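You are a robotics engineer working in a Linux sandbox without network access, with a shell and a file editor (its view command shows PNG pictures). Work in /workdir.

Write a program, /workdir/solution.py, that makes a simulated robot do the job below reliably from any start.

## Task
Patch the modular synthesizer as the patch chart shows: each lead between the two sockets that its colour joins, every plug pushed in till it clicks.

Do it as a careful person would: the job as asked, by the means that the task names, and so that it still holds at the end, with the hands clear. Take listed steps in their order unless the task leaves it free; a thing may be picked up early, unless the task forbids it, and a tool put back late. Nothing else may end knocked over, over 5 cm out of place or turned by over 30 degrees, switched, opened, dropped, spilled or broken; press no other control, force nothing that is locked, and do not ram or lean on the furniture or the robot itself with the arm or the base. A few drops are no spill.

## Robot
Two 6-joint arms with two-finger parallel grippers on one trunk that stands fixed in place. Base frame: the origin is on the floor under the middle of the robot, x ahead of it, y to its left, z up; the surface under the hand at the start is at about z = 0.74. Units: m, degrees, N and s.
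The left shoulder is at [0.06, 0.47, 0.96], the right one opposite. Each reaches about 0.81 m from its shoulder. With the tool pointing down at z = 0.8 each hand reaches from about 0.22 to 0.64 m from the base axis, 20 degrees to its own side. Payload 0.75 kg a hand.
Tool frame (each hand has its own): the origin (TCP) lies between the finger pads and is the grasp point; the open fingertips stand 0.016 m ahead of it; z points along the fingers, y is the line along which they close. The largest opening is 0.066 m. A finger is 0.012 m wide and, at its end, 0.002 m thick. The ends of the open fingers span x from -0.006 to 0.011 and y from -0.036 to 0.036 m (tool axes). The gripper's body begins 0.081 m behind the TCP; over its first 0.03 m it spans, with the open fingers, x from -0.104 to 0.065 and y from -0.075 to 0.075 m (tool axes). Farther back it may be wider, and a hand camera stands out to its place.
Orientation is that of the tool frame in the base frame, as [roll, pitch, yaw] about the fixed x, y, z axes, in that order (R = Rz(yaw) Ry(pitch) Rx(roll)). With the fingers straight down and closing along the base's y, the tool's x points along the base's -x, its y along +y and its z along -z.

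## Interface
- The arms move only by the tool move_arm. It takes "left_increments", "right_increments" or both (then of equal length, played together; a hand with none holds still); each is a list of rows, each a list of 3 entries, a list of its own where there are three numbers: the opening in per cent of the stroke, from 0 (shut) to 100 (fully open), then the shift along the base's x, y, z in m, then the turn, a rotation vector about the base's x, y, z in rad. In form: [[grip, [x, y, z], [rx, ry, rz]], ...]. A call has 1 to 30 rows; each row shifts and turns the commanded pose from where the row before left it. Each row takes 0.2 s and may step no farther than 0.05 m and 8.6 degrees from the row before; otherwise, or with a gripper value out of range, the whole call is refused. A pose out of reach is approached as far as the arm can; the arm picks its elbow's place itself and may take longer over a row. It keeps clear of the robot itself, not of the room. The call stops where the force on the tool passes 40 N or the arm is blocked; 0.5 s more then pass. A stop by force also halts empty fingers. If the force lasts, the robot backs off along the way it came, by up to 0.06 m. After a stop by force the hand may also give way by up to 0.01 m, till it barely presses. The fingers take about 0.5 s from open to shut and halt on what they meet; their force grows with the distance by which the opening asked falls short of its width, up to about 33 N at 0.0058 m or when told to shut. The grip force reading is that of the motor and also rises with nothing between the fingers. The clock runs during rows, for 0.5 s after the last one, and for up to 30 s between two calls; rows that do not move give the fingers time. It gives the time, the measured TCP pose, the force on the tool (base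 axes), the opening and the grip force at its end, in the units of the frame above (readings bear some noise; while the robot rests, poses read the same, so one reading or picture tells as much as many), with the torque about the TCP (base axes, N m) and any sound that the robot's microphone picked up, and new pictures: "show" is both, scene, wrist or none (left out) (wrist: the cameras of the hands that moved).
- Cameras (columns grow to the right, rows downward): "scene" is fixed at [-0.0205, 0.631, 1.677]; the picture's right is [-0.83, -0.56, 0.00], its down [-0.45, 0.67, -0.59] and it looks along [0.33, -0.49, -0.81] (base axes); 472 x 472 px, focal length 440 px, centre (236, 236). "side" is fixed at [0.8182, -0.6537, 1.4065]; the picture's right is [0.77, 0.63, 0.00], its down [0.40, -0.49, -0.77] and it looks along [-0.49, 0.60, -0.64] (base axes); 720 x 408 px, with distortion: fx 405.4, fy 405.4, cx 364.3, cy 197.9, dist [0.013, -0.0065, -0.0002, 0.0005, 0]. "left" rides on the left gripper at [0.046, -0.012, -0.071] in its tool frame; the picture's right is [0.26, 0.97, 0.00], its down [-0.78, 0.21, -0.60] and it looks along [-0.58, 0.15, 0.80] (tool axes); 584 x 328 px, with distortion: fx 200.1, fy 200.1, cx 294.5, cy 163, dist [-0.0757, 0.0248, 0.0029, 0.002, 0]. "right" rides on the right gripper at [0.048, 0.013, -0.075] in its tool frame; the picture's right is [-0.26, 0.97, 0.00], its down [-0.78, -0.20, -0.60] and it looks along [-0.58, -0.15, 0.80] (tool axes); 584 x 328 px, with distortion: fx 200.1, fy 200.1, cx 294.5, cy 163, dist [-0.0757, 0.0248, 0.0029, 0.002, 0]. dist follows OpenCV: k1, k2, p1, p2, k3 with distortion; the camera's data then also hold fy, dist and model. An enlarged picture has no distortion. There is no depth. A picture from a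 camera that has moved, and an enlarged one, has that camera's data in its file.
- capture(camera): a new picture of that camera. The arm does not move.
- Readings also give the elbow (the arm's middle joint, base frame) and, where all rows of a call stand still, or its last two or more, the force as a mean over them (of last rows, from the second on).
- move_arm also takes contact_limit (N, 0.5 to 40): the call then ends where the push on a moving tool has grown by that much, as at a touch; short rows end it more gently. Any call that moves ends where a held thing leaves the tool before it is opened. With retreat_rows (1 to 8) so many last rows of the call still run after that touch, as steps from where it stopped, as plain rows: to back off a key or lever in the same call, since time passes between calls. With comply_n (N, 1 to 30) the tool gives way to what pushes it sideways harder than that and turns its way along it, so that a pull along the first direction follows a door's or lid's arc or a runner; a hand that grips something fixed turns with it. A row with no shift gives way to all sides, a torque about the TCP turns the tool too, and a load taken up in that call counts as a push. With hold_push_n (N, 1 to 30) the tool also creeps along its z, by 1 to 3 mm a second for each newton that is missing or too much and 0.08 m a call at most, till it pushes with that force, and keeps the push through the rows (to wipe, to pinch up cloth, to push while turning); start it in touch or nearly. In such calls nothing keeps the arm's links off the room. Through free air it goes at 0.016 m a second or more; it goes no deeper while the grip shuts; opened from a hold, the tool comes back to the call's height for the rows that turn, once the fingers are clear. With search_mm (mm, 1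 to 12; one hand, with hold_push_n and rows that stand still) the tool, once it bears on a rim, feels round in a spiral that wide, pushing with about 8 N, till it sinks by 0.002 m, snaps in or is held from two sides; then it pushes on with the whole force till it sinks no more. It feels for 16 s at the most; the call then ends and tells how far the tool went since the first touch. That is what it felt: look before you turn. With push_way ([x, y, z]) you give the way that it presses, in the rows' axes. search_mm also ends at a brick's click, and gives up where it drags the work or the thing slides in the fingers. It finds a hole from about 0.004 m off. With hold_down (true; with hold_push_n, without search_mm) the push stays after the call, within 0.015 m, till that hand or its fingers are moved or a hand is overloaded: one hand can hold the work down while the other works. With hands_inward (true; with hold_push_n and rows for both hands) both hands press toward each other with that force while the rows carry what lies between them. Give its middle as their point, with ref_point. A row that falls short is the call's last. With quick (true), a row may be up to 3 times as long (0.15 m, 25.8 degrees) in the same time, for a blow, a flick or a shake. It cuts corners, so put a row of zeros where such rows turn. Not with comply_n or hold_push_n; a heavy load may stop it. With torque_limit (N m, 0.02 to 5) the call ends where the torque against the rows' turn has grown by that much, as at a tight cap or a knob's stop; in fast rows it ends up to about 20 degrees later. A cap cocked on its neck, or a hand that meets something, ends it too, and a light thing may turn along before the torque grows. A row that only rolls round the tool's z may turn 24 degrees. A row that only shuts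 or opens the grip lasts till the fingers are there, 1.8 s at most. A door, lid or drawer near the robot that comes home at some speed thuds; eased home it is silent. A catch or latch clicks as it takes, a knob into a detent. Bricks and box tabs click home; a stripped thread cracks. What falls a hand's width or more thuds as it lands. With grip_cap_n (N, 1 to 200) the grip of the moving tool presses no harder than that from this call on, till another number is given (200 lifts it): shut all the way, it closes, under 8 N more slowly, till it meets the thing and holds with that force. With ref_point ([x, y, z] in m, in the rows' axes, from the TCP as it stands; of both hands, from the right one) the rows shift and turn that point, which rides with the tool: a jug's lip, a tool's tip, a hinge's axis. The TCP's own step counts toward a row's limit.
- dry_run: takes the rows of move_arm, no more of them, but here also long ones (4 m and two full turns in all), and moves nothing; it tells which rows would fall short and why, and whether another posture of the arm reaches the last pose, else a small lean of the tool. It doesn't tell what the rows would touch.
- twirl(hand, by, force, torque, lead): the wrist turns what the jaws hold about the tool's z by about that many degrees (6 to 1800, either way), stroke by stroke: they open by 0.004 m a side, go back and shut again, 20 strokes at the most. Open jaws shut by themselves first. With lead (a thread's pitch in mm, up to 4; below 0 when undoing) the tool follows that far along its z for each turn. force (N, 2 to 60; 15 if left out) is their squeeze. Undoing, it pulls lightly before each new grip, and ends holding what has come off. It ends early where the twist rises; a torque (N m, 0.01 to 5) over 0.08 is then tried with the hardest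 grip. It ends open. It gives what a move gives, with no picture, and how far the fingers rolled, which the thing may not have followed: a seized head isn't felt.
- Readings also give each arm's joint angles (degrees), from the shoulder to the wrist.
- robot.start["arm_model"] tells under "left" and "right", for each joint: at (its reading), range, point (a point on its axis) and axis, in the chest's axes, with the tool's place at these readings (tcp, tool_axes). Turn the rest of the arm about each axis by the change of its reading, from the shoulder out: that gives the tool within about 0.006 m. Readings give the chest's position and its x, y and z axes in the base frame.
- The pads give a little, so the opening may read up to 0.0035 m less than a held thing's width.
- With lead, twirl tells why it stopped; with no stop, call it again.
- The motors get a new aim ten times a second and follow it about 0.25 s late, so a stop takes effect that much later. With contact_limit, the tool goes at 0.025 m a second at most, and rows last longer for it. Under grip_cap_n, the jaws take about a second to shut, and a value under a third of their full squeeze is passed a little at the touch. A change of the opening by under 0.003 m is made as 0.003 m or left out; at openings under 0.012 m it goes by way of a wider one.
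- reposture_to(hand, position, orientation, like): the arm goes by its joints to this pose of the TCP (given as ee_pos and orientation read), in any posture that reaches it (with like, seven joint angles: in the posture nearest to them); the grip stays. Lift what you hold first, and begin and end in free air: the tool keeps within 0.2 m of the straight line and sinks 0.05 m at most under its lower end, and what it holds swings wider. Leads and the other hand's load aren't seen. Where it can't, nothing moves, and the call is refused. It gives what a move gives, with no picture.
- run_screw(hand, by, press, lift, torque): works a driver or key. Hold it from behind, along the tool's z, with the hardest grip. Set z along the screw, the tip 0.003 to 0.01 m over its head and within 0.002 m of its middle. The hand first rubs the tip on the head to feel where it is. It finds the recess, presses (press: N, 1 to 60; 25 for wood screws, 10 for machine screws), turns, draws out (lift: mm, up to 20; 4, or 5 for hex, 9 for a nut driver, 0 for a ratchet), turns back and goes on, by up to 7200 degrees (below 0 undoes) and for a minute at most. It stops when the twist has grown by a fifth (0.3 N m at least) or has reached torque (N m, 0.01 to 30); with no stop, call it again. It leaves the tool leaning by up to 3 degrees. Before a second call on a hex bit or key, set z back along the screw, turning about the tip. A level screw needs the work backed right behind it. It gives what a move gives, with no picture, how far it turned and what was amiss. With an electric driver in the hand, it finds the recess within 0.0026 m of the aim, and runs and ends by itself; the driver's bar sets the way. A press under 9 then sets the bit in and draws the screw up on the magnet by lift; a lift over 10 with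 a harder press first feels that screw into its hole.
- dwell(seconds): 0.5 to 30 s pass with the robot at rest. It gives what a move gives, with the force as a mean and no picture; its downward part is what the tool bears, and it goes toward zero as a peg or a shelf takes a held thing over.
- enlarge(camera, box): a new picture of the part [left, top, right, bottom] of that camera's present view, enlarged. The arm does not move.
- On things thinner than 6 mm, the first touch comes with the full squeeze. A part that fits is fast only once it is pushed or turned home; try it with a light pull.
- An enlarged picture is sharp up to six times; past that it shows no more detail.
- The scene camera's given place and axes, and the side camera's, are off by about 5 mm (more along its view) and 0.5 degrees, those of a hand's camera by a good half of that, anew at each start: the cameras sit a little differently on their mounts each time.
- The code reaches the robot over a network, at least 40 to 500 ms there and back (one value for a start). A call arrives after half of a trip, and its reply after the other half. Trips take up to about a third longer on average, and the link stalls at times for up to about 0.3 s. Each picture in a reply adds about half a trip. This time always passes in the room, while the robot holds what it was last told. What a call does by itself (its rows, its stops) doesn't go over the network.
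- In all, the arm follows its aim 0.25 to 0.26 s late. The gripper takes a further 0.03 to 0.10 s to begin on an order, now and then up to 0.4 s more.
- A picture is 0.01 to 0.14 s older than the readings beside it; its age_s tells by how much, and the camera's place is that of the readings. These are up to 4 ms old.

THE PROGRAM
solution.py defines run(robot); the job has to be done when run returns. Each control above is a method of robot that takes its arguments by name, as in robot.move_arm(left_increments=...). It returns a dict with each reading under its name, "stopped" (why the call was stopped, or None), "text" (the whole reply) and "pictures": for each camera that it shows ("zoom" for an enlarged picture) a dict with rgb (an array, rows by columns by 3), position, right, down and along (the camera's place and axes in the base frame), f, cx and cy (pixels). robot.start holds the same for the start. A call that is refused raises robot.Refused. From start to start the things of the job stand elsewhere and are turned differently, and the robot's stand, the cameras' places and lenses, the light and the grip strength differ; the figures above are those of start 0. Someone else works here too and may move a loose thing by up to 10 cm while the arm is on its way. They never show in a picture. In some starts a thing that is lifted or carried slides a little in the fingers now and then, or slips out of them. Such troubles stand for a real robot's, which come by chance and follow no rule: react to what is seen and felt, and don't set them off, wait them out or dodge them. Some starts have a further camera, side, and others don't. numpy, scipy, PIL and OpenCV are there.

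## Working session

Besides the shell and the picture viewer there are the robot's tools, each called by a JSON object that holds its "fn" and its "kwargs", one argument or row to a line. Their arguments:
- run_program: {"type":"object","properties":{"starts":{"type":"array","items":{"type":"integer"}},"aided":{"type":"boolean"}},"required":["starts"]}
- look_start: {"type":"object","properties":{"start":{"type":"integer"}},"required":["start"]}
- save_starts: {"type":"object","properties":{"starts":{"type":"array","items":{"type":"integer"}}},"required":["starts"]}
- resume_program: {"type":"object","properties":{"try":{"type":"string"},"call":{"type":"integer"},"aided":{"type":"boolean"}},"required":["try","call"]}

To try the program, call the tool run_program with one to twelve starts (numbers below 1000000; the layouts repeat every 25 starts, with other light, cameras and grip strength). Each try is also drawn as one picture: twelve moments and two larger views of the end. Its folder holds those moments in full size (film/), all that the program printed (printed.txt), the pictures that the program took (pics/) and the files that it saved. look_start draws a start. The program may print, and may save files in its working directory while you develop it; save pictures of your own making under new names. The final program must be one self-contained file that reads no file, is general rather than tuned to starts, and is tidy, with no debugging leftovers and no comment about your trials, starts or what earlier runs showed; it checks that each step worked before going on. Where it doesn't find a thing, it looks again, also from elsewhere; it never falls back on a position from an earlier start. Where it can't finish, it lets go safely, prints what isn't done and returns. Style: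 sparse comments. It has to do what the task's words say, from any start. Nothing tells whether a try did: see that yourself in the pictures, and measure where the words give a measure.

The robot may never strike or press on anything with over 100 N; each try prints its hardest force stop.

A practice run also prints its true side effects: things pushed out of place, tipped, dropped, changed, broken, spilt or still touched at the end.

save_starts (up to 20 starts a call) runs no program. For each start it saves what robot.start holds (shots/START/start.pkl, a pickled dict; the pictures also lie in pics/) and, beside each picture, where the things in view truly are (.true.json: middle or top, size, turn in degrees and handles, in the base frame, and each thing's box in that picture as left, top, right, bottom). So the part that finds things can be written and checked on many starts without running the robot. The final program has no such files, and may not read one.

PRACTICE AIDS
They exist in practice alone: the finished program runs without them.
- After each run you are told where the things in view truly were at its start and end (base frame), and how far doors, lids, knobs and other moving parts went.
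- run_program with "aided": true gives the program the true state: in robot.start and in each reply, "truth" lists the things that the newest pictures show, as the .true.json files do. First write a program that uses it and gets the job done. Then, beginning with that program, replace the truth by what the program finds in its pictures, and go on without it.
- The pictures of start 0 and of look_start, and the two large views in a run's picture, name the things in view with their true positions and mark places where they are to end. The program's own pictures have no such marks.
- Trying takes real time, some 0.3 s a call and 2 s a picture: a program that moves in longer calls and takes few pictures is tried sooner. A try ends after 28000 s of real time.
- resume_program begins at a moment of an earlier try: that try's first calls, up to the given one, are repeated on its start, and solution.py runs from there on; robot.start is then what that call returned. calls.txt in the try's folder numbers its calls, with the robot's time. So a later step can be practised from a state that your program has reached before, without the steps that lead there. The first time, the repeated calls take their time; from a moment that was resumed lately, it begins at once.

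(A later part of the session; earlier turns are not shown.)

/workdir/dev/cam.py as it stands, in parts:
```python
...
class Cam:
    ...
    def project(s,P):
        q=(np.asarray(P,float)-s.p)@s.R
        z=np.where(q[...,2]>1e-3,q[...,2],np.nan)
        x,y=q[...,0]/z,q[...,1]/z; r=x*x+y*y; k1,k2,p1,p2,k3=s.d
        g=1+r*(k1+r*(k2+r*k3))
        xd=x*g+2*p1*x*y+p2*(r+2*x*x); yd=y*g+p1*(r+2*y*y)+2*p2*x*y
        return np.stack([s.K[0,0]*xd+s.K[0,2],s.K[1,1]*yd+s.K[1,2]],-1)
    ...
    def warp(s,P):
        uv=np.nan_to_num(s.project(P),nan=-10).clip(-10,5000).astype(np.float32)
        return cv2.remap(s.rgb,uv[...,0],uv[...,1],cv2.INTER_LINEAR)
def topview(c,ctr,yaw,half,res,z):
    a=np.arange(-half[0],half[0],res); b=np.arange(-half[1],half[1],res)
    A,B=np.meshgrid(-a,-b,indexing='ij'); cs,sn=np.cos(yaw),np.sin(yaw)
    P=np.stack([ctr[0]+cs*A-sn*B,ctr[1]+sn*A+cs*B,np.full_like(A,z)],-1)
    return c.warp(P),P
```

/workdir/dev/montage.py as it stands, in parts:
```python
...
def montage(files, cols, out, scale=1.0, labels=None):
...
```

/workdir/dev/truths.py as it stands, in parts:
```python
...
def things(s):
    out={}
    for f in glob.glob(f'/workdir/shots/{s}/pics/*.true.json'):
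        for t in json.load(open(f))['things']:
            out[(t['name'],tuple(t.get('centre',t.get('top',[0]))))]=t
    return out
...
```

View /workdir/view/m3.png

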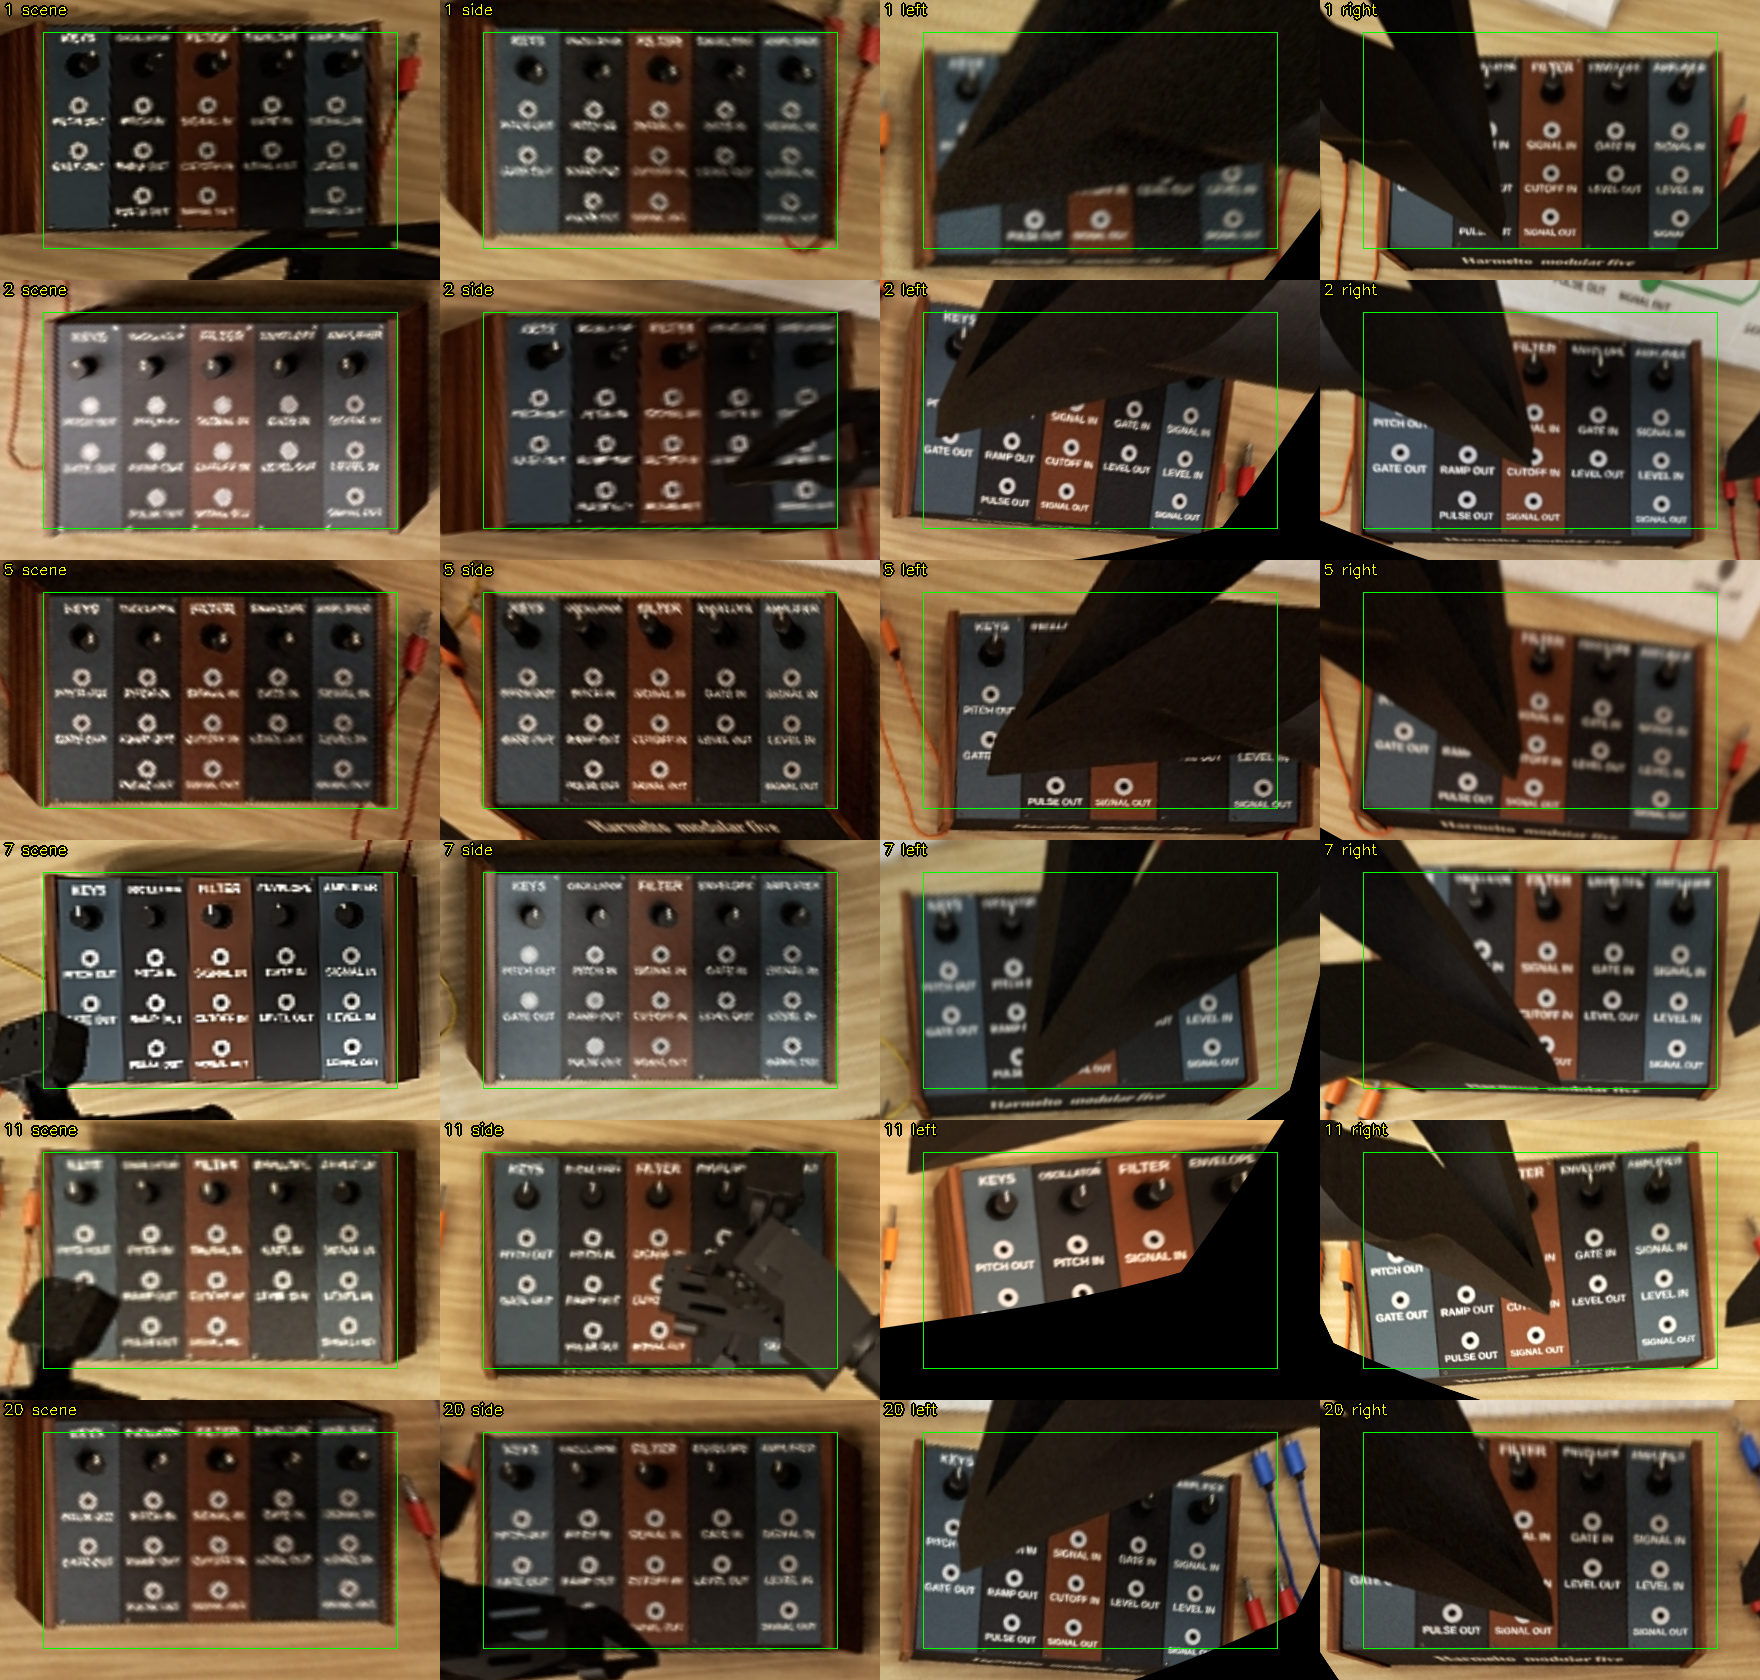

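```bash
cd /workdir; cat > dev/panel.py <<'EOF'
import numpy as np, cv2, itertools
from cam import *
from scipy.optimize import least_squares
from scipy import ndimage as ndi
SOCK=[(c,r) for c in range(5) for r in range(3) if (c,r) not in((0,2),(3,2))]
GRID=np.array([[0.024-0.046*r,0.132-0.066*c,0] for c,r in SOCK])
def ring_kernel(res):
    n=int(0.0125/res)+1; y,x=np.mgrid[-n:n+1,-n:n+1]*res; r=np.hypot(x,y)
    k=np.clip((0.0083-r)/res+.5,0,1)*np.clip((r-0.0035)/res+.5,0,1)
    m=(r<0.0118).astype(np.float32)
    k=cv2.GaussianBlur(k.astype(np.float32),(0,0),0.0008/res)
    return k,m
def ncc(g,k,m):
    k=(k-(k*m).sum()/m.sum())*m; k/=np.sqrt((k*k).sum())
    f=lambda a,b: cv2.filter2D(a,-1,b.astype(np.float32),borderType=cv2.BORDER_REPLICATE)
    num=f(g,k); v=f(g*g,m)-f(g,m)**2/m.sum()
    return num/np.sqrt(np.maximum(v,0)+m.sum()*8.**2)
def rings(c,ctr,yaw,z=0.80,half=(0.16,0.24),res=0.001,thr=0.5):
    im,P=topview(c,ctr,yaw,half,res,z)
    g=im.min(2).astype(np.float32)
    S=ncc(g,*ring_kernel(res))
    pk=np.argwhere((S==ndi.maximum_filter(S,9))&(S>thr))
    out=[]
    for i,j in pk:
        if not(0<i<S.shape[0]-1 and 0<j<S.shape[1]-1): continue
        di=0.5*(S[i-1,j]-S[i+1,j])/(S[i-1,j]-2*S[i,j]+S[i+1,j]); dj=0.5*(S[i,j-1]-S[i,j+1])/(S[i,j-1]-2*S[i,j]+S[i,j+1])
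        out.append(np.r_[P[i,j]+di*(P[i+1,j]-P[i,j])+dj*(P[i,j+1]-P[i,j]),S[i,j]])
    return np.array(out).reshape(-1,4),im,S
def world(ctr,yaw,z=0.80):
    return GRID@Rot.from_euler('z',yaw).as_matrix().T+[ctr[0],ctr[1],z]
def pnp(c,W,uv):
    import copy
    def mk(x):
        d=copy.copy(c); d.p=c.p+x[:3]; d.R=Rot.from_rotvec(x[3:]).as_matrix()@c.R; return d
    r=least_squares(lambda x: np.r_[np.nan_to_num(mk(x).project(W)-uv,nan=50).ravel()/0.2,x[:3]/0.02,x[3:]/0.1],np.zeros(6),loss='soft_l1')
    return mk(r.x),np.abs(r.fun[:-6]).mean()*0.2
def locate(c,ctr,yaw):
    W=world(ctr,yaw); C,_,_=rings(c,ctr,yaw)
    if len(C)<4: return None
    best=None
    for i in range(len(C)):
      for k in range(len(W)):
        if np.linalg.norm(C[i,:2]-W[k,:2])>0.045: continue
        for a in np.radians([-6,-3,0,3,6]):
            Q=(W-W[k])@Rot.from_euler('z',a).as_matrix().T+C[i,:3]
            D=np.linalg.norm(Q[:,None,:2]-C[None,:,:2],axis=2)
            sc=np.sum(np.exp(-(D.min(1)/0.008)**2)*C[D.argmin(1),3])
            if best is None or sc>best[0]: best=(sc,D)
    if best is None: return None
    D=best[1]; tol=0.009
    for it in range(4):
        ok=D.min(1)<tol
        if ok.sum()<4: return None
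        uv=c.project(C[D.argmin(1)[ok],:3]); c,e=pnp(c,W[ok],uv)
        C,_,_=rings(c,ctr,yaw); D=np.linalg.norm(W[:,None,:2]-C[None,:,:2],axis=2); tol=[0.007,0.004,0.002,0.002][it]
    return c,ok,uv,e
EOF
cat > dev/e1.py <<'EOF'
import sys; sys.path.insert(0,'/workdir/dev')
from panel import *; from truths import things; import pickle
np.set_printoptions(precision=2,suppress=True,linewidth=200)
# grid from fixed cameras
A=[]
for s in range(25):
    t=[v for k,v in things(s).items() if k[0]=='modular synthesizer']
    if not t: continue
    t=t[0]; st=pickle.load(open(f'/workdir/shots/{s}/start.pkl','rb')); yaw=np.radians(t['yaw']+90)
    for cam in ('scene','side'):
        C,_,_=rings(Cam(st['pictures'][cam]),t['centre'],yaw); W=world(t['centre'],yaw)
        D=np.linalg.norm(W[:,None,:2]-C[None,:,:2],axis=2); ok=D.min(1)<0.02
        d=(C[D.argmin(1),:3]-W)@Rot.from_euler('z',yaw).as_matrix(); d[~ok]=np.nan; A.append(d[:,:2])
print(np.nanmedian(A,0).T*1000)
s,L=pickle.load(open('/workdir/runs/003_start1/log.pkl','rb'))
for n,k,r in [('',0,s)]+L:
    for cam,p in r['pictures'].items():
        c=Cam(p); o=locate(c,[0.502,-0.073],np.radians(9))
        if o is None: continue
        c2,ok,uv,e=o
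        h=cam if cam in('left','right') else None
        w=Rot.from_matrix(c2.R@c.R.T).as_rotvec()
        txt=''
        if h:
            tcp=np.array(r[h+'_ee_pos']); t2=c2.p+c2.R@c.R.T@(tcp-c.p)
            txt=f"tcp {(t2-tcp)*1000} w_tool {np.degrees(Rot.from_euler('xyz',r[h+'_orientation'],degrees=True).inv().apply(w))} q {np.array(r[h+'_joint angles'])}"
        print(cam,ok.sum(),'%.2f'%e,(c2.p-c.p)*1000,np.degrees(w),txt)
EOF
python3 dev/e1.py
```

```text
[[-1.03 -1.04 -1.23 -0.85 -0.78 -1.16 -0.92 -0.81 -0.86 -0.98 -0.33 -1.   -0.94]
 [ 0.81  0.82  1.19  1.37  1.16  1.6   1.73  1.44  1.86  1.77  1.28  1.39  0.9 ]]
scene 13 0.03 [-7.12  6.6  11.32] [-0.33  0.31 -0.24] 
right 8 0.01 [-5.68  4.39 -0.38] [ 0.93 -2.17  1.  ] tcp [-2.63  6.46  1.29] w_tool [-0.9  -2.2  -0.98] q [52.5 19.7  0.  79.4  0.  82.  52.1]
left 4 0.07 [-0.02 -3.81  8.67] [ 1.43 -1.19  0.23] tcp [ 1.45 -1.78 10.09] w_tool [-1.43 -1.19 -0.27] q [50.   6.2  0.  79.   0.  96.1 49.8]
side 13 0.04 [-5.73  0.79 -1.13] [-0.06  0.21  0.18] 
left 9 0.01 [ 1.46 -1.1  -2.05] [ 0.76 -1.37 -0.26] tcp [ 3.44 -0.21 -0.98] w_tool [-0.8  -1.37  0.12] q [43.1 39.   0.  53.1  6.8 95.2 43. ]
left 4 0.08 [ 1.14 -1.07 -1.93] [ 0.04 -1.9  -0.5 ] tcp [ 3.04 -1.48 -0.23] w_tool [-1.27 -1.32  0.71] q [49.1 36.6  0.  65.2  0.2 69.8  4.4]
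left 6 0.12 [ 1.57 -3.06 -0.04] [ 0.36 -1.55 -0.93] tcp [ 1.93 -3.86  1.43] w_tool [-0.74 -0.83  1.47] q [49.6 28.3  0.  92.4 -3.5 30.9  7. ]
left 11 0.04 [ 1.22 -1.18 -0.53] [ 0.5  -1.41 -0.79] tcp [ 2.94 -1.47  1.09] w_tool [ 0.06 -1.2   1.19] q [53.  12.3  0.  98.9 -3.9 49.6 70. ]
left 8 0.06 [ 1.52 -3.8   0.71] [ 0.49 -1.14 -0.76] tcp [ 2.28 -2.96 -0.07] w_tool [-0.45  1.04  0.91] q [ 42.8  17.3   0.   88.6   1.2  66.4 -92.8]
right 9 0.08 [-5.12  6.84 -0.25] [ 1.01 -2.27  0.52] tcp [-1.81  8.61  1.06] w_tool [-0.93 -2.27 -0.67] q [ 49.7  56.    0.   14.1   7.4 115.5  52.7]
right 8 0.05 [-5.21  0.83  0.52] [ 0.82 -2.25  1.1 ] tcp [-3.36  2.74  3.05] w_tool [ 0.81 -2.14 -1.29] q [49.1 26.3  0.  81.4  0.3 62.6  3.9]
right 10 0.05 [-6.27 -0.21  0.66] [ 0.89 -2.35  1.31] tcp [-5.76  1.87  4.07] w_tool [ 0.26 -2.26 -1.69] q [ 47.7  22.3   0.  101.3  -0.8  26.5   2.7]
right 7 0.12 [-3.15 -1.69  1.15] [ 1.26 -2.28  1.05] tcp [-0.94  0.58  3.42] w_tool [ 1.31 -2.22 -1.12] q [ 46.1  18.5   0.   75.8   1.5  85.1 -13.6]
right 8 0.01 [-7.56  3.66  2.04] [ 0.9  -2.17  1.38] tcp [-4.97  6.18  4.33] w_tool [-1.73 -1.43 -1.55] q [ 50.7   5.9   0.  106.4  -4.4  47.8  68.2]
right 11 0.10 [ 2.04 -0.01  4.46] [ 0.57 -2.46  1.09] tcp [4.1  0.34 4.18] w_tool [ 2.1   1.18 -1.34] q [ 39.   12.1   0.   95.1   3.1  65.5 -97.2]
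right 11 0.08 [-5.02  5.48 -0.74] [ 0.9  -2.11  0.14] tcp [-1.82  6.89 -0.08] w_tool [-0.82 -2.1  -0.43] q [ 48.5  38.5   0.   44.9  15.1 108.9  52.2]
zoom 11 0.08 [-5.29  5.14 -0.8 ] [ 0.91 -2.17  0.15] 
scene 8 0.03 [-6.61  7.37 11.79] [-0.34  0.33 -0.26] 
side 13 0.04 [-5.95  1.12 -0.47] [-0.05  0.19  0.2 ] 
```

```bash
cd /workdir; cat > dev/e2.py <<'EOF'
import sys; sys.path.insert(0,'/workdir/dev')
from cam import *; import pickle; from montage import montage
np.set_printoptions(precision=4,suppress=True,linewidth=200)
def toolcam(r,h,p):
    c=Cam(p); R=Rot.from_euler('xyz',r[h+'_orientation'],degrees=True).as_matrix()
    c.p=R.T@(c.p-r[h+'_ee_pos']); c.R=R.T@c.R; return c
ims=[]
for s in range(25):
    st=pickle.load(open(f'/workdir/shots/{s}/start.pkl','rb'))
    if s<6 or s==20:
      for h in('left','right'):
        c=toolcam(st,h,st['pictures'][h]); print(s,h,c.p,c.R[:,2],c.R[:,0],c.K[0,0],c.K[:2,2],c.d)
    if s in (0,11):
      for h in('left','right'):
        c=toolcam(st,h,st['pictures'][h])
        for y in(-0.033,0.033):
            Z,X=np.meshgrid(np.arange(-0.08,0.03,0.00025),np.arange(-0.05,0.04,0.00025))
            im=c.warp(np.stack([X,np.full_like(X,y),Z],-1)); im=(255*(im/255.)**0.45).astype(np.uint8)[...,::-1].copy()
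            for z in np.arange(-0.08,0.03,0.01): cv2.line(im,(int((z+0.08)/0.00025),0),(int((z+0.08)/0.00025),999),(0,255,0) if abs(z)<1e-6 else (120,120,0),1)
            for x in np.arange(-0.05,0.04,0.01): cv2.line(im,(0,int((x+0.05)/0.00025)),(999,int((x+0.05)/0.00025)),(0,255,0) if abs(x)<1e-6 else (120,120,0),1)
            ims.append(im)
montage(ims,4,'/workdir/view/m3.png')
ims=[]
for s in range(12):
    im=pickle.load(open(f'/workdir/shots/{s}/start.pkl','rb'))['pictures']['left']['rgb'][70:190,190:410,::-1]
    ims.append((255*(im/255.)**0.6).astype(np.uint8))
montage(ims,4,'/workdir/view/m4.png',2)
EOF
python3 dev/e2.py
```

```text
0 left [ 0.0462 -0.0109 -0.0702] [-0.5774  0.1524  0.8021] [0.2565 0.9665 0.001 ] 200.1 [294.5 163. ] [-0.0757  0.0248  0.0029  0.002   0.    ]
0 right [ 0.0478  0.0131 -0.0747] [-0.577  -0.1536  0.8022] [-0.2557  0.9668  0.0012] 200.1 [294.5 163. ] [-0.0757  0.0248  0.0029  0.002   0.    ]
1 left [ 0.0495 -0.0138 -0.0737] [-0.5777  0.1529  0.8018] [ 0.2556  0.9668 -0.0002] 200.1 [294.5 163. ] [-0.0757  0.0248  0.0029  0.002   0.    ]
1 right [ 0.0486  0.0131 -0.0748] [-0.5774 -0.1533  0.8019] [-0.2564  0.9666  0.0002] 200.1 [294.5 163. ] [-0.0757  0.0248  0.0029  0.002   0.    ]
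2 left [ 0.0488 -0.014  -0.0737] [-0.577   0.1528  0.8023] [ 0.2553  0.9669 -0.0005] 200.1 [294.5 163. ] [-0.0757  0.0248  0.0029  0.002   0.    ]
2 right [ 0.0488  0.0129 -0.0745] [-0.5776 -0.1522  0.802 ] [-0.2565  0.9665 -0.0013] 200.1 [294.5 163. ] [-0.0757  0.0248  0.0029  0.002   0.    ]
3 left [ 0.0486 -0.0116 -0.0737] [-0.5773  0.1525  0.8022] [0.2559 0.9667 0.0004] 200.1 [294.5 163. ] [-0.0757  0.0248  0.0029  0.002   0.    ]
3 right [ 0.0478  0.0128 -0.0745] [-0.5779 -0.1529  0.8016] [-0.2561  0.9667 -0.0002] 200.1 [294.5 163. ] [-0.0757  0.0248  0.0029  0.002   0.    ]
4 left [ 0.0494 -0.012  -0.0737] [-0.5782  0.1529  0.8014] [0.2567 0.9665 0.0008] 200.1 [294.5 163. ] [-0.0757  0.0248  0.0029  0.002   0.    ]
4 right [ 0.048   0.0132 -0.0746] [-0.5774 -0.1529  0.802 ] [-0.2559  0.9667  0.0001] 200.1 [294.5 163. ] [-0.0757  0.0248  0.0029  0.002   0.    ]
5 left [ 0.0489 -0.014  -0.0738] [-0.5758  0.1531  0.8031] [0.257  0.9664 0.0001] 200.1 [294.5 163. ] [-0.0757  0.0248  0.0029  0.002   0.    ]
5 right [ 0.0486  0.0131 -0.0745] [-0.5762 -0.153   0.8028] [-0.2547  0.967   0.0015] 200.1 [294.5 163. ] [-0.0757  0.0248  0.0029  0.002   0.    ]
20 left [ 0.0487 -0.0141 -0.0739] [-0.5775  0.152   0.8021] [ 0.254   0.9672 -0.0005] 200.1 [294.5 163. ] [-0.0757  0.0248  0.0029  0.002   0.    ]
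20 right [ 0.0489  0.0128 -0.0749] [-0.5768 -0.153   0.8025] [-0.2573  0.9663 -0.0007] 200.1 [294.5 163. ] [-0.0757  0.0248  0.0029  0.002   0.    ]
```

View /workdir/view/m3.png

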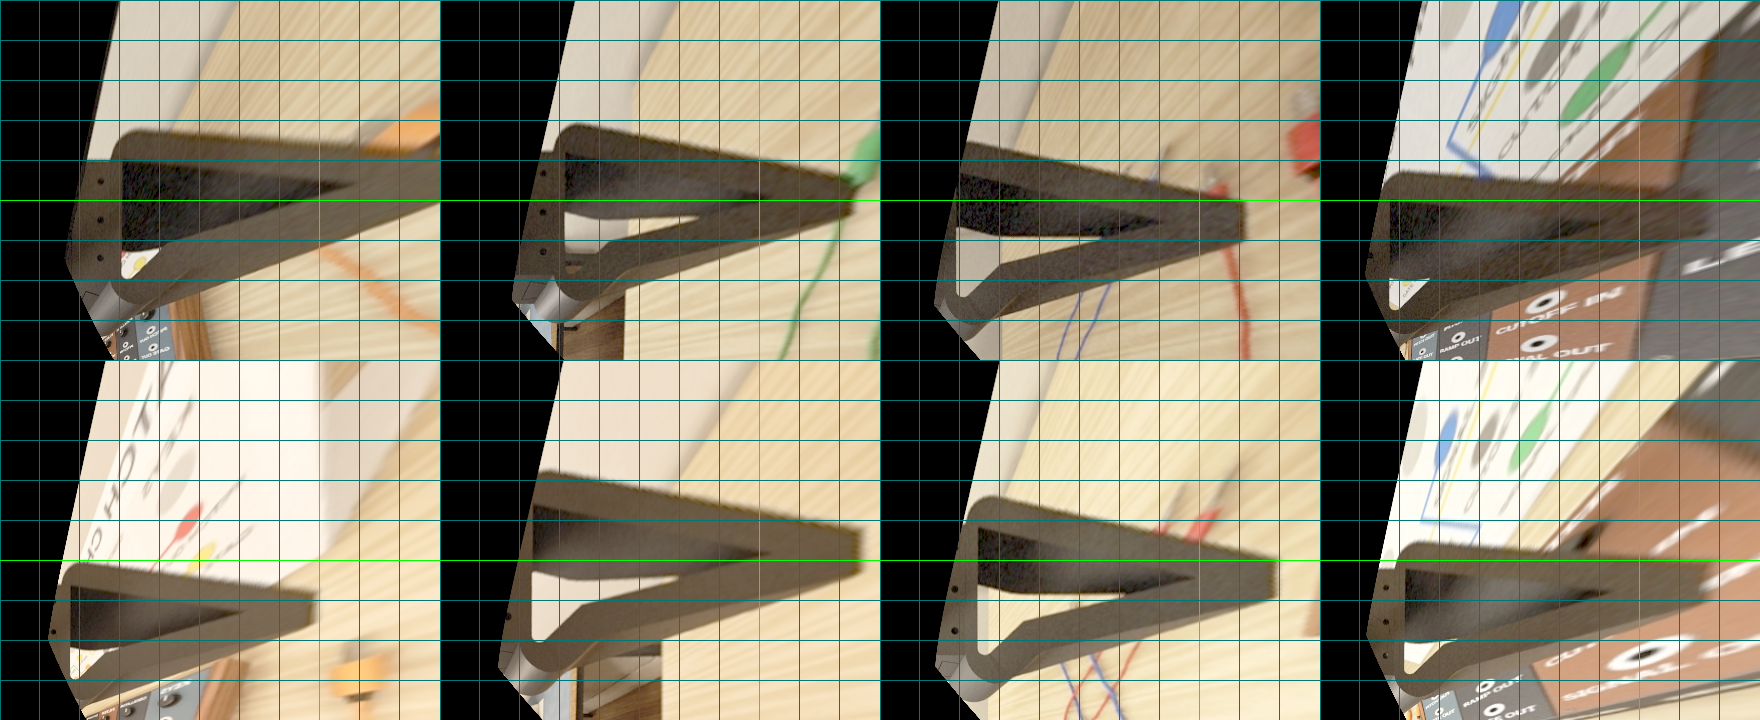

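View /workdir/view/m4.png

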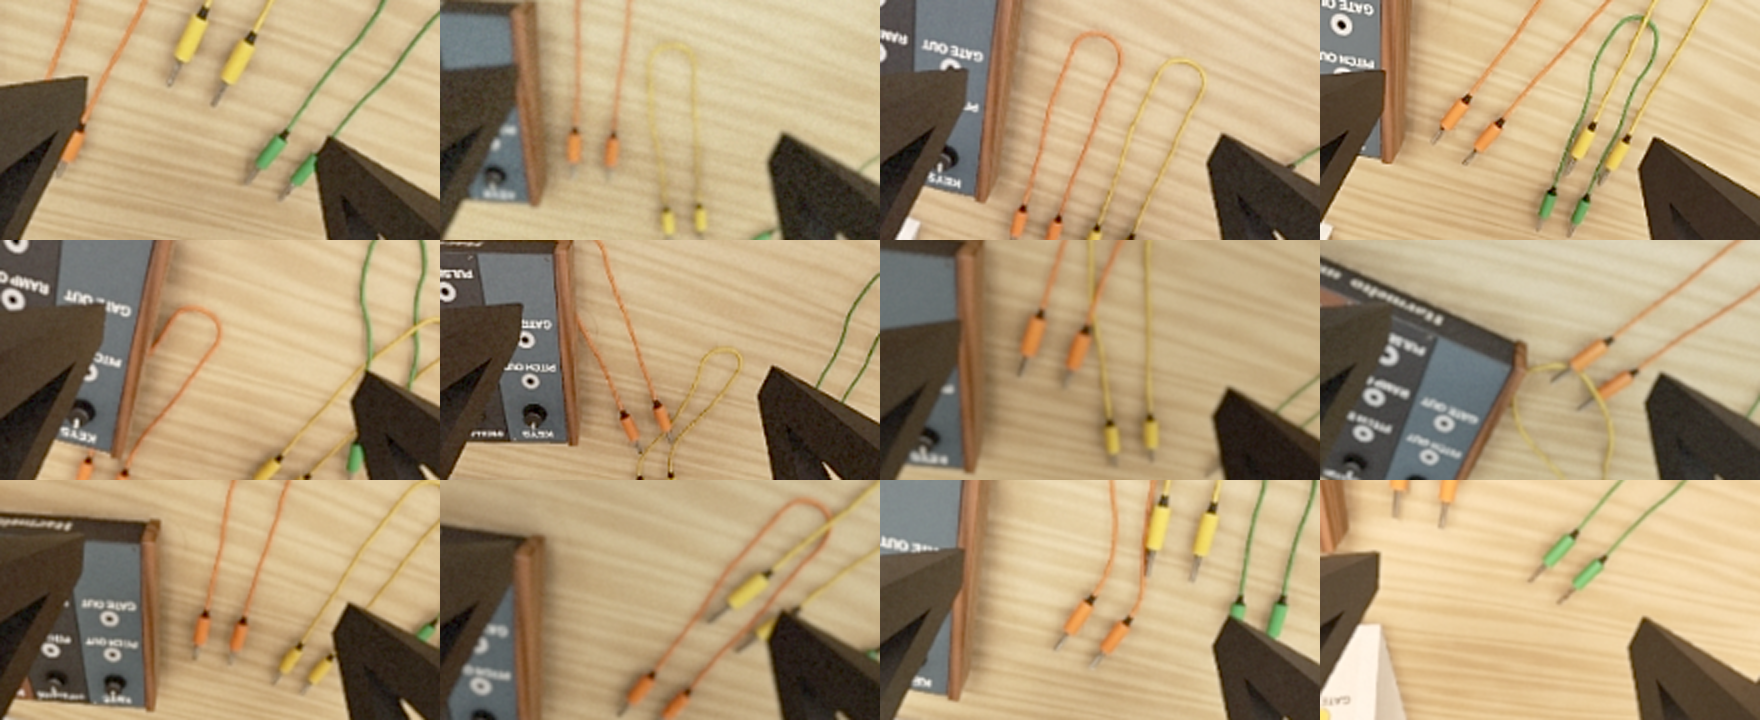

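```bash
cd /workdir; cat > dev/kin.py <<'EOF'
import numpy as np
from scipy.spatial.transform import Rotation as Rot
def rodr(a,t):
    K=np.array([[0,-a[2],a[1]],[a[2],0,-a[0]],[-a[1],a[0],0]]); return np.eye(3)+np.sin(t)*K+(1-np.cos(t))*K@K
J6=[0,1,3,4,5,6]
class Kin:
    def __init__(s,start,h):
        m=start['arm_model'][h]; o=np.array(start['chest position'])
        s.q0=np.radians(m['at'])[J6]; s.pt=np.array(m['point'])[J6]+o
        s.ax=np.array(m['axis'])[J6]; s.ax/=np.linalg.norm(s.ax,axis=1,keepdims=True)
        s.lim=np.radians(m['range'])[J6]; s.tcp=np.array(m['tcp'])+o
        u,_,vt=np.linalg.svd(np.array(m['tool_axes']).T); s.R0=u@vt
    def fk(s,q,full=False):
        R=np.eye(3); t=np.zeros(3); P=[];A=[]
        for j in range(6):
            P.append(R@s.pt[j]+t); A.append(R@s.ax[j])
            Q=rodr(s.ax[j],q[j]-s.q0[j]); t=t+R@(s.pt[j]-Q@s.pt[j]); R=R@Q
        p=R@s.tcp+t
        if full: return p,R@s.R0,np.array(P),np.array(A)
        return p,R@s.R0
    def jac(s,q):
        p,R,P,A=s.fk(q,True); return np.r_[np.cross(A,p-P).T,A.T]
    def ik(s,p,R,q):
        q=q.copy()
        for i in range(60):
            p1,R1=s.fk(q); e=np.r_[p-p1,Rot.from_matrix(R@R1.T).as_rotvec()]
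            if np.linalg.norm(e)<1e-6: break
            J=s.jac(q); d=np.linalg.solve(J.T@J+1e-6*np.eye(6),J.T@e); q+=d*min(1,0.3/np.abs(d).max())
        return q
EOF
cat > dev/e3.py <<'EOF'
import sys; sys.path.insert(0,'/workdir/dev')
from cam import *; from kin import *; import pickle
np.set_printoptions(precision=2,suppress=True,linewidth=200)
s,L=pickle.load(open('/workdir/runs/003_start1/log.pkl','rb'))
rot=lambda r,h: Rot.from_euler('xyz',r[h+'_orientation'],degrees=True).as_matrix()
K={h:Kin(s,h) for h in('left','right')}
cmd={h:[np.array(s[h+'_ee_pos']),rot(s,h)] for h in K}
for n,k,r in L:
  if n!='move_arm': continue
  for h in K:
    if h+'_increments' not in k: continue
    for g,d,w in k[h+'_increments']:
        cmd[h][0]=cmd[h][0]+d; cmd[h][1]=Rot.from_rotvec(w).as_matrix()@cmd[h][1]
    q=np.radians(r[h+'_joint angles'])[J6]; p,R=K[h].fk(q)
    qc=K[h].ik(*cmd[h],q); tau=K[h].jac(q).T@np.r_[r[h+'_force'],r[h+'_torque']]
    txt=''
    if h in r['pictures']:
        c=Cam(r['pictures'][h]); txt=rot(r,h).T@(c.p-r[h+'_ee_pos'])*1000
    print(h[0],'fk',(p-r[h+'_ee_pos'])*1000,'q-qc',np.degrees(q-qc),'tau',tau,txt)
EOF
python3 dev/e3.py
```

```text
l fk [-0.29 -0.05 -0.13] q-qc [-0.17 -0.85  1.42  0.54 -0.46 -0.21] tau [-0.05  0.46  2.14  0.01  1.17  0.07] [ 49.07 -13.7  -73.25]
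l fk [-0.4   0.17 -0.19] q-qc [-0.74 -1.09  0.91  0.92 -0.18 -0.89] tau [ 0.11 -1.03 -1.08  0.15 -0.23  0.05] [ 49.22 -13.77 -73.66]
l fk [ 0.27  0.05 -0.26] q-qc [-0.68  0.57  0.64  1.    0.15 -0.93] tau [-0.17  1.71  1.47 -0.1   0.06 -0.05] [ 49.17 -13.75 -73.75]
r fk [-0.    0.07 -0.44] q-qc [ 0.04  0.62 -1.32  0.48  0.56 -0.31] tau [ 0.15 -0.19 -1.91  0.11 -1.15  0.04] 
l fk [ 0.16  0.11 -0.44] q-qc [-0.06 -1.77  3.59 -0.1  -1.84 -0.52] tau [ 0.44  0.97  2.74 -0.08  2.1  -0.08] [ 49.19 -13.79 -73.44]
l fk [-0.38 -0.27 -0.18] q-qc [-0.6   0.95  0.84  1.07 -0.27 -0.48] tau [ 0.16 -0.77 -2.93  0.15 -2.1   0.11] [ 48.16 -14.3  -73.81]
l fk [-0.03  0.4  -0.84] q-qc [-0.78  0.8   0.91  1.68 -0.37 -2.04] tau [-0.17  0.18 -2.11 -0.04 -1.23 -0.01] [ 48.58 -14.3  -73.75]
l fk [ 0.19  0.3  -0.62] q-qc [-0.36 -0.6   1.34  1.11 -0.08 -0.31] tau [0.53 0.93 2.45 0.25 1.6  0.08] [ 47.7  -14.3  -73.87]
l fk [ 0.2  -0.28  0.48] q-qc [-0.1   0.29  0.8  -0.35 -0.54  0.16] tau [-0.39 -0.25 -2.54 -0.19 -1.52 -0.03] [ 49.51 -13.53 -74.08]
l fk [-0.16  0.12  0.13] q-qc [-0.35  0.43 -0.57  0.9   2.44 -0.8 ] tau [0.09 0.35 1.83 0.11 1.17 0.09] [ 47.   -12.72 -73.82]
l fk [ 0.05 -0.21 -0.06] q-qc [-0.68  0.07 -0.16  0.49  0.04 -1.44] tau [ 0.31 -0.32 -2.03  0.08 -1.19 -0.09] 
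r fk [ 0.06 -0.15  0.19] q-qc [-1.74 -1.51  0.   -0.55  1.04 -1.42] tau [-0.55 -0.03  0.36 -0.2   0.72 -0.08] [ 48.83  12.94 -74.63]
r fk [ 0.42  0.04 -0.24] q-qc [-2.33 -6.48 12.04  1.5  -5.36 -2.83] tau [ 0.37 -0.01 -2.27  0.26 -1.64  0.1 ] [ 48.14  13.25 -74.46]
r fk [0.56 0.31 0.52] q-qc [-2.67 -5.18  9.75  4.38 -4.73 -6.34] tau [ 0.17  0.79 -1.55  0.01 -0.96 -0.01] [ 48.24  13.2  -74.82]
r fk [ 0.25 -0.05  0.52] q-qc [-3.05 -8.46 12.65  1.51 -4.84 -2.7 ] tau [-0.18  0.77  2.6  -0.06  1.63  0.1 ] [ 48.35  13.39 -74.66]
r fk [-0.08 -0.07 -0.18] q-qc [-2.39 -6.1   8.27 -0.86 -2.32 -1.63] tau [-0.23  0.36 -1.65 -0.13 -1.05 -0.02] [ 48.64  13.05 -74.74]
r fk [ 0.38  0.1  -0.26] q-qc [-4.13 -4.73  5.86  2.79  1.57 -5.18] tau [-0.04  0.65  1.56  0.04  0.81  0.09] [ 47.71  12.94 -74.87]
r fk [ 0.17 -0.07 -0.35] q-qc [ -2.35 -18.81  34.51  -3.23 -14.95  -7.24] tau [-0.    1.13  2.33 -0.32  1.82 -0.04] [ 48.9   13.15 -74.61]
```

```bash
cd /workdir; cat > dev/core0.py <<'EOF'
import pickle, time
import numpy as np, cv2
from scipy.spatial.transform import Rotation as Rot
np.set_printoptions(precision=3,suppress=True,linewidth=200)
def rz(a):
    c,s=np.cos(a),np.sin(a); o,i=0*c,0*c+1
    return np.stack([np.stack([c,-s,o],-1),np.stack([s,c,o],-1),np.stack([o,o,i],-1)],-2)
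def ry(a):
    c,s=np.cos(a),np.sin(a); o,i=0*c,0*c+1
    return np.stack([np.stack([c,o,s],-1),np.stack([o,i,o],-1),np.stack([-s,o,c],-1)],-2)
UP,FO,HA,BEND=np.hypot(0.3,0.06),0.3,0.2,np.arctan2(0.06,0.3)
def fk(sh,q):
    Z=rz(q[...,0]); el=sh+UP*(Z@ry(q[...,1]))[...,2]; F=Z@ry(q[...,1]+q[...,2]); wr=el+FO*F[...,2]
    R=F@rz(q[...,3])@ry(q[...,4])@rz(q[...,5]); return wr+HA*R[...,2],R
def ik(sh,p,R):
    w=p-HA*R[...,2]-sh; az=np.arctan2(w[...,1],w[...,0]); r=np.hypot(w[...,0],w[...,1]); d=np.linalg.norm(w,axis=-1)
    e=np.arccos(np.clip((d*d-UP*UP-FO*FO)/(2*UP*FO),-1,1)); s=np.arctan2(r,w[...,2])-np.arctan2(FO*np.sin(e),UP+FO*np.cos(e))
    W=np.swapaxes(rz(az)@ry(s+e),-1,-2)@R
    return np.stack([az,s,e,np.arctan2(W[...,1,2],W[...,0,2]),np.arccos(np.clip(W[...,2,2],-1,1)),np.arctan2(W[...,2,1],-W[...,2,0])],-1)
SH={'left':np.array([0.06,0.47,0.96]),'right':np.array([0.06,-0.47,0.96])}
def rot(r,h): return Rot.from_euler('xyz',r[h+'_orientation'],degrees=True).as_matrix()
def RR(az,tilt,roll=0): return rz(np.radians(az))@ry(np.radians(180-tilt))@rz(np.radians(roll))
def qread(r,h): return ik(SH[h],np.array(r[h+'_ee_pos']),rot(r,h))
class Bot:
    def __init__(s,robot):
        s.robot=robot; s.log=[]; s.r=robot.start; s.cmd={h:qread(s.r,h) for h in SH}; s.g={h:100 for h in SH}
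    def call(s,name,**k):
        r=getattr(s.robot,name)(**k); s.log.append((name,k,r,{h:s.cmd[h].copy() for h in SH}))
        if 'left_ee_pos' in r: s.r=r
        x=[l for l in r['text'].split('\n') if not l.startswith(('left_','right_','chest','time','left joints','right joints'))]
        if x and name=='move_arm': print('   #',len(s.log),r['stopped'],[l[:300] for l in x if 'truth' not in l])
        return r
    def goq(s,h,q,g=None,show='none',still=2,step=0.04,line=False,**kw):
        if g is not None: s.g[h]=g
        q0=s.cmd[h]
        for n in range(1,200):
            t=np.linspace(0,1,n+1)[:,None]
            if line:
                (p0,R0),(p1,R1)=fk(SH[h],q0),fk(SH[h],q); P=p0+t*(p1-p0); R=Rot.from_rotvec(t*Rot.from_matrix(R1@R0.T).as_rotvec()).as_matrix()@R0
            else: P,R=fk(SH[h],q0+t*(q-q0))
            d=np.diff(P,axis=0); w=Rot.from_matrix(R[1:]@np.swapaxes(R[:-1],1,2)).as_rotvec()
            if np.linalg.norm(d,axis=1).max()<step and np.linalg.norm(w,axis=1).max()<0.14: break
        rows=[[s.g[h],a.tolist(),b.tolist()] for a,b in zip(d,w)]+[[s.g[h],[0,0,0],[0,0,0]]]*still
        s.cmd[h]=q.copy()
        while rows:
            r=s.call('move_arm',**{h+'_increments':rows[:30],'show':show if len(rows)<=30 else 'none'},**kw); rows=rows[30:]
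        return r
    def go(s,h,p,R,**k): return s.goq(h,ik(SH[h],np.array(p,float),R),**k)
    def save(s): pickle.dump((s.robot.start,s.log),open('log.pkl','wb'))
EOF
cat > dev/x2.py <<'EOF'
def run(robot):
    B=Bot(robot); rng=np.random.default_rng(0)
    t=[t for t in robot.start['truth'] if t['name']=='modular synthesizer'][0]; ctr=np.array(t['centre'][:2]+[0.8])
    B.go('right',[0.3,-0.5,1.0],RR(0,0),g=0); B.go('left',[0.3,0.5,1.0],RR(0,0),g=0)
    for h in('left','right'):
        sg=1 if h=='left' else -1; Q=[]
        while len(Q)<26:
            p=np.array([rng.uniform(0.3,0.55),sg*rng.uniform(-0.05,0.35),rng.uniform(0.92,1.02)])
            z=ctr+[-0.02,0,0]+rng.normal(0,0.03,3)-p; z/=np.linalg.norm(z)
            x=rng.normal(size=3); x-=z*(x@z); x/=np.linalg.norm(x); R=np.stack([x,np.cross(z,x),z],1)
            q=ik(SH[h],p,R)
            if q[2]>0.5 and 0.4<q[4]<2.0 and abs(q[3])<1.9 and abs(q[5])<2.8 and z[2]<-0.5 and q[1]<1.3: Q.append(q)
        Q.sort(key=lambda q:q[5])
        for q in Q: B.goq(h,q,show='wrist')
        if h=='left':
            q=ik(SH[h],ctr+[0,0.05,0.1],RR(-45,30)); B.goq(h,q)
            for d in [1]*8+[-1]*16+[1]*10:
                r=B.goq(h,B.cmd[h]+d*np.radians([0.25,-0.25,0.25,0.25,0.25,0.25]),still=1)
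                print(np.degrees(B.cmd[h]-q),np.degrees(qread(r,h)-q),r[h+'_force'])
            for i in range(2):
                r=B.call('dwell',seconds=1.5); print(np.degrees(qread(r,h)-q))
        B.go(h,[0.3,sg*0.5,1.0],RR(0,0))
    B.call('capture',camera='scene'); B.save()
EOF
cat dev/core0.py dev/x2.py > solution.py
```

```text
(no output)
```

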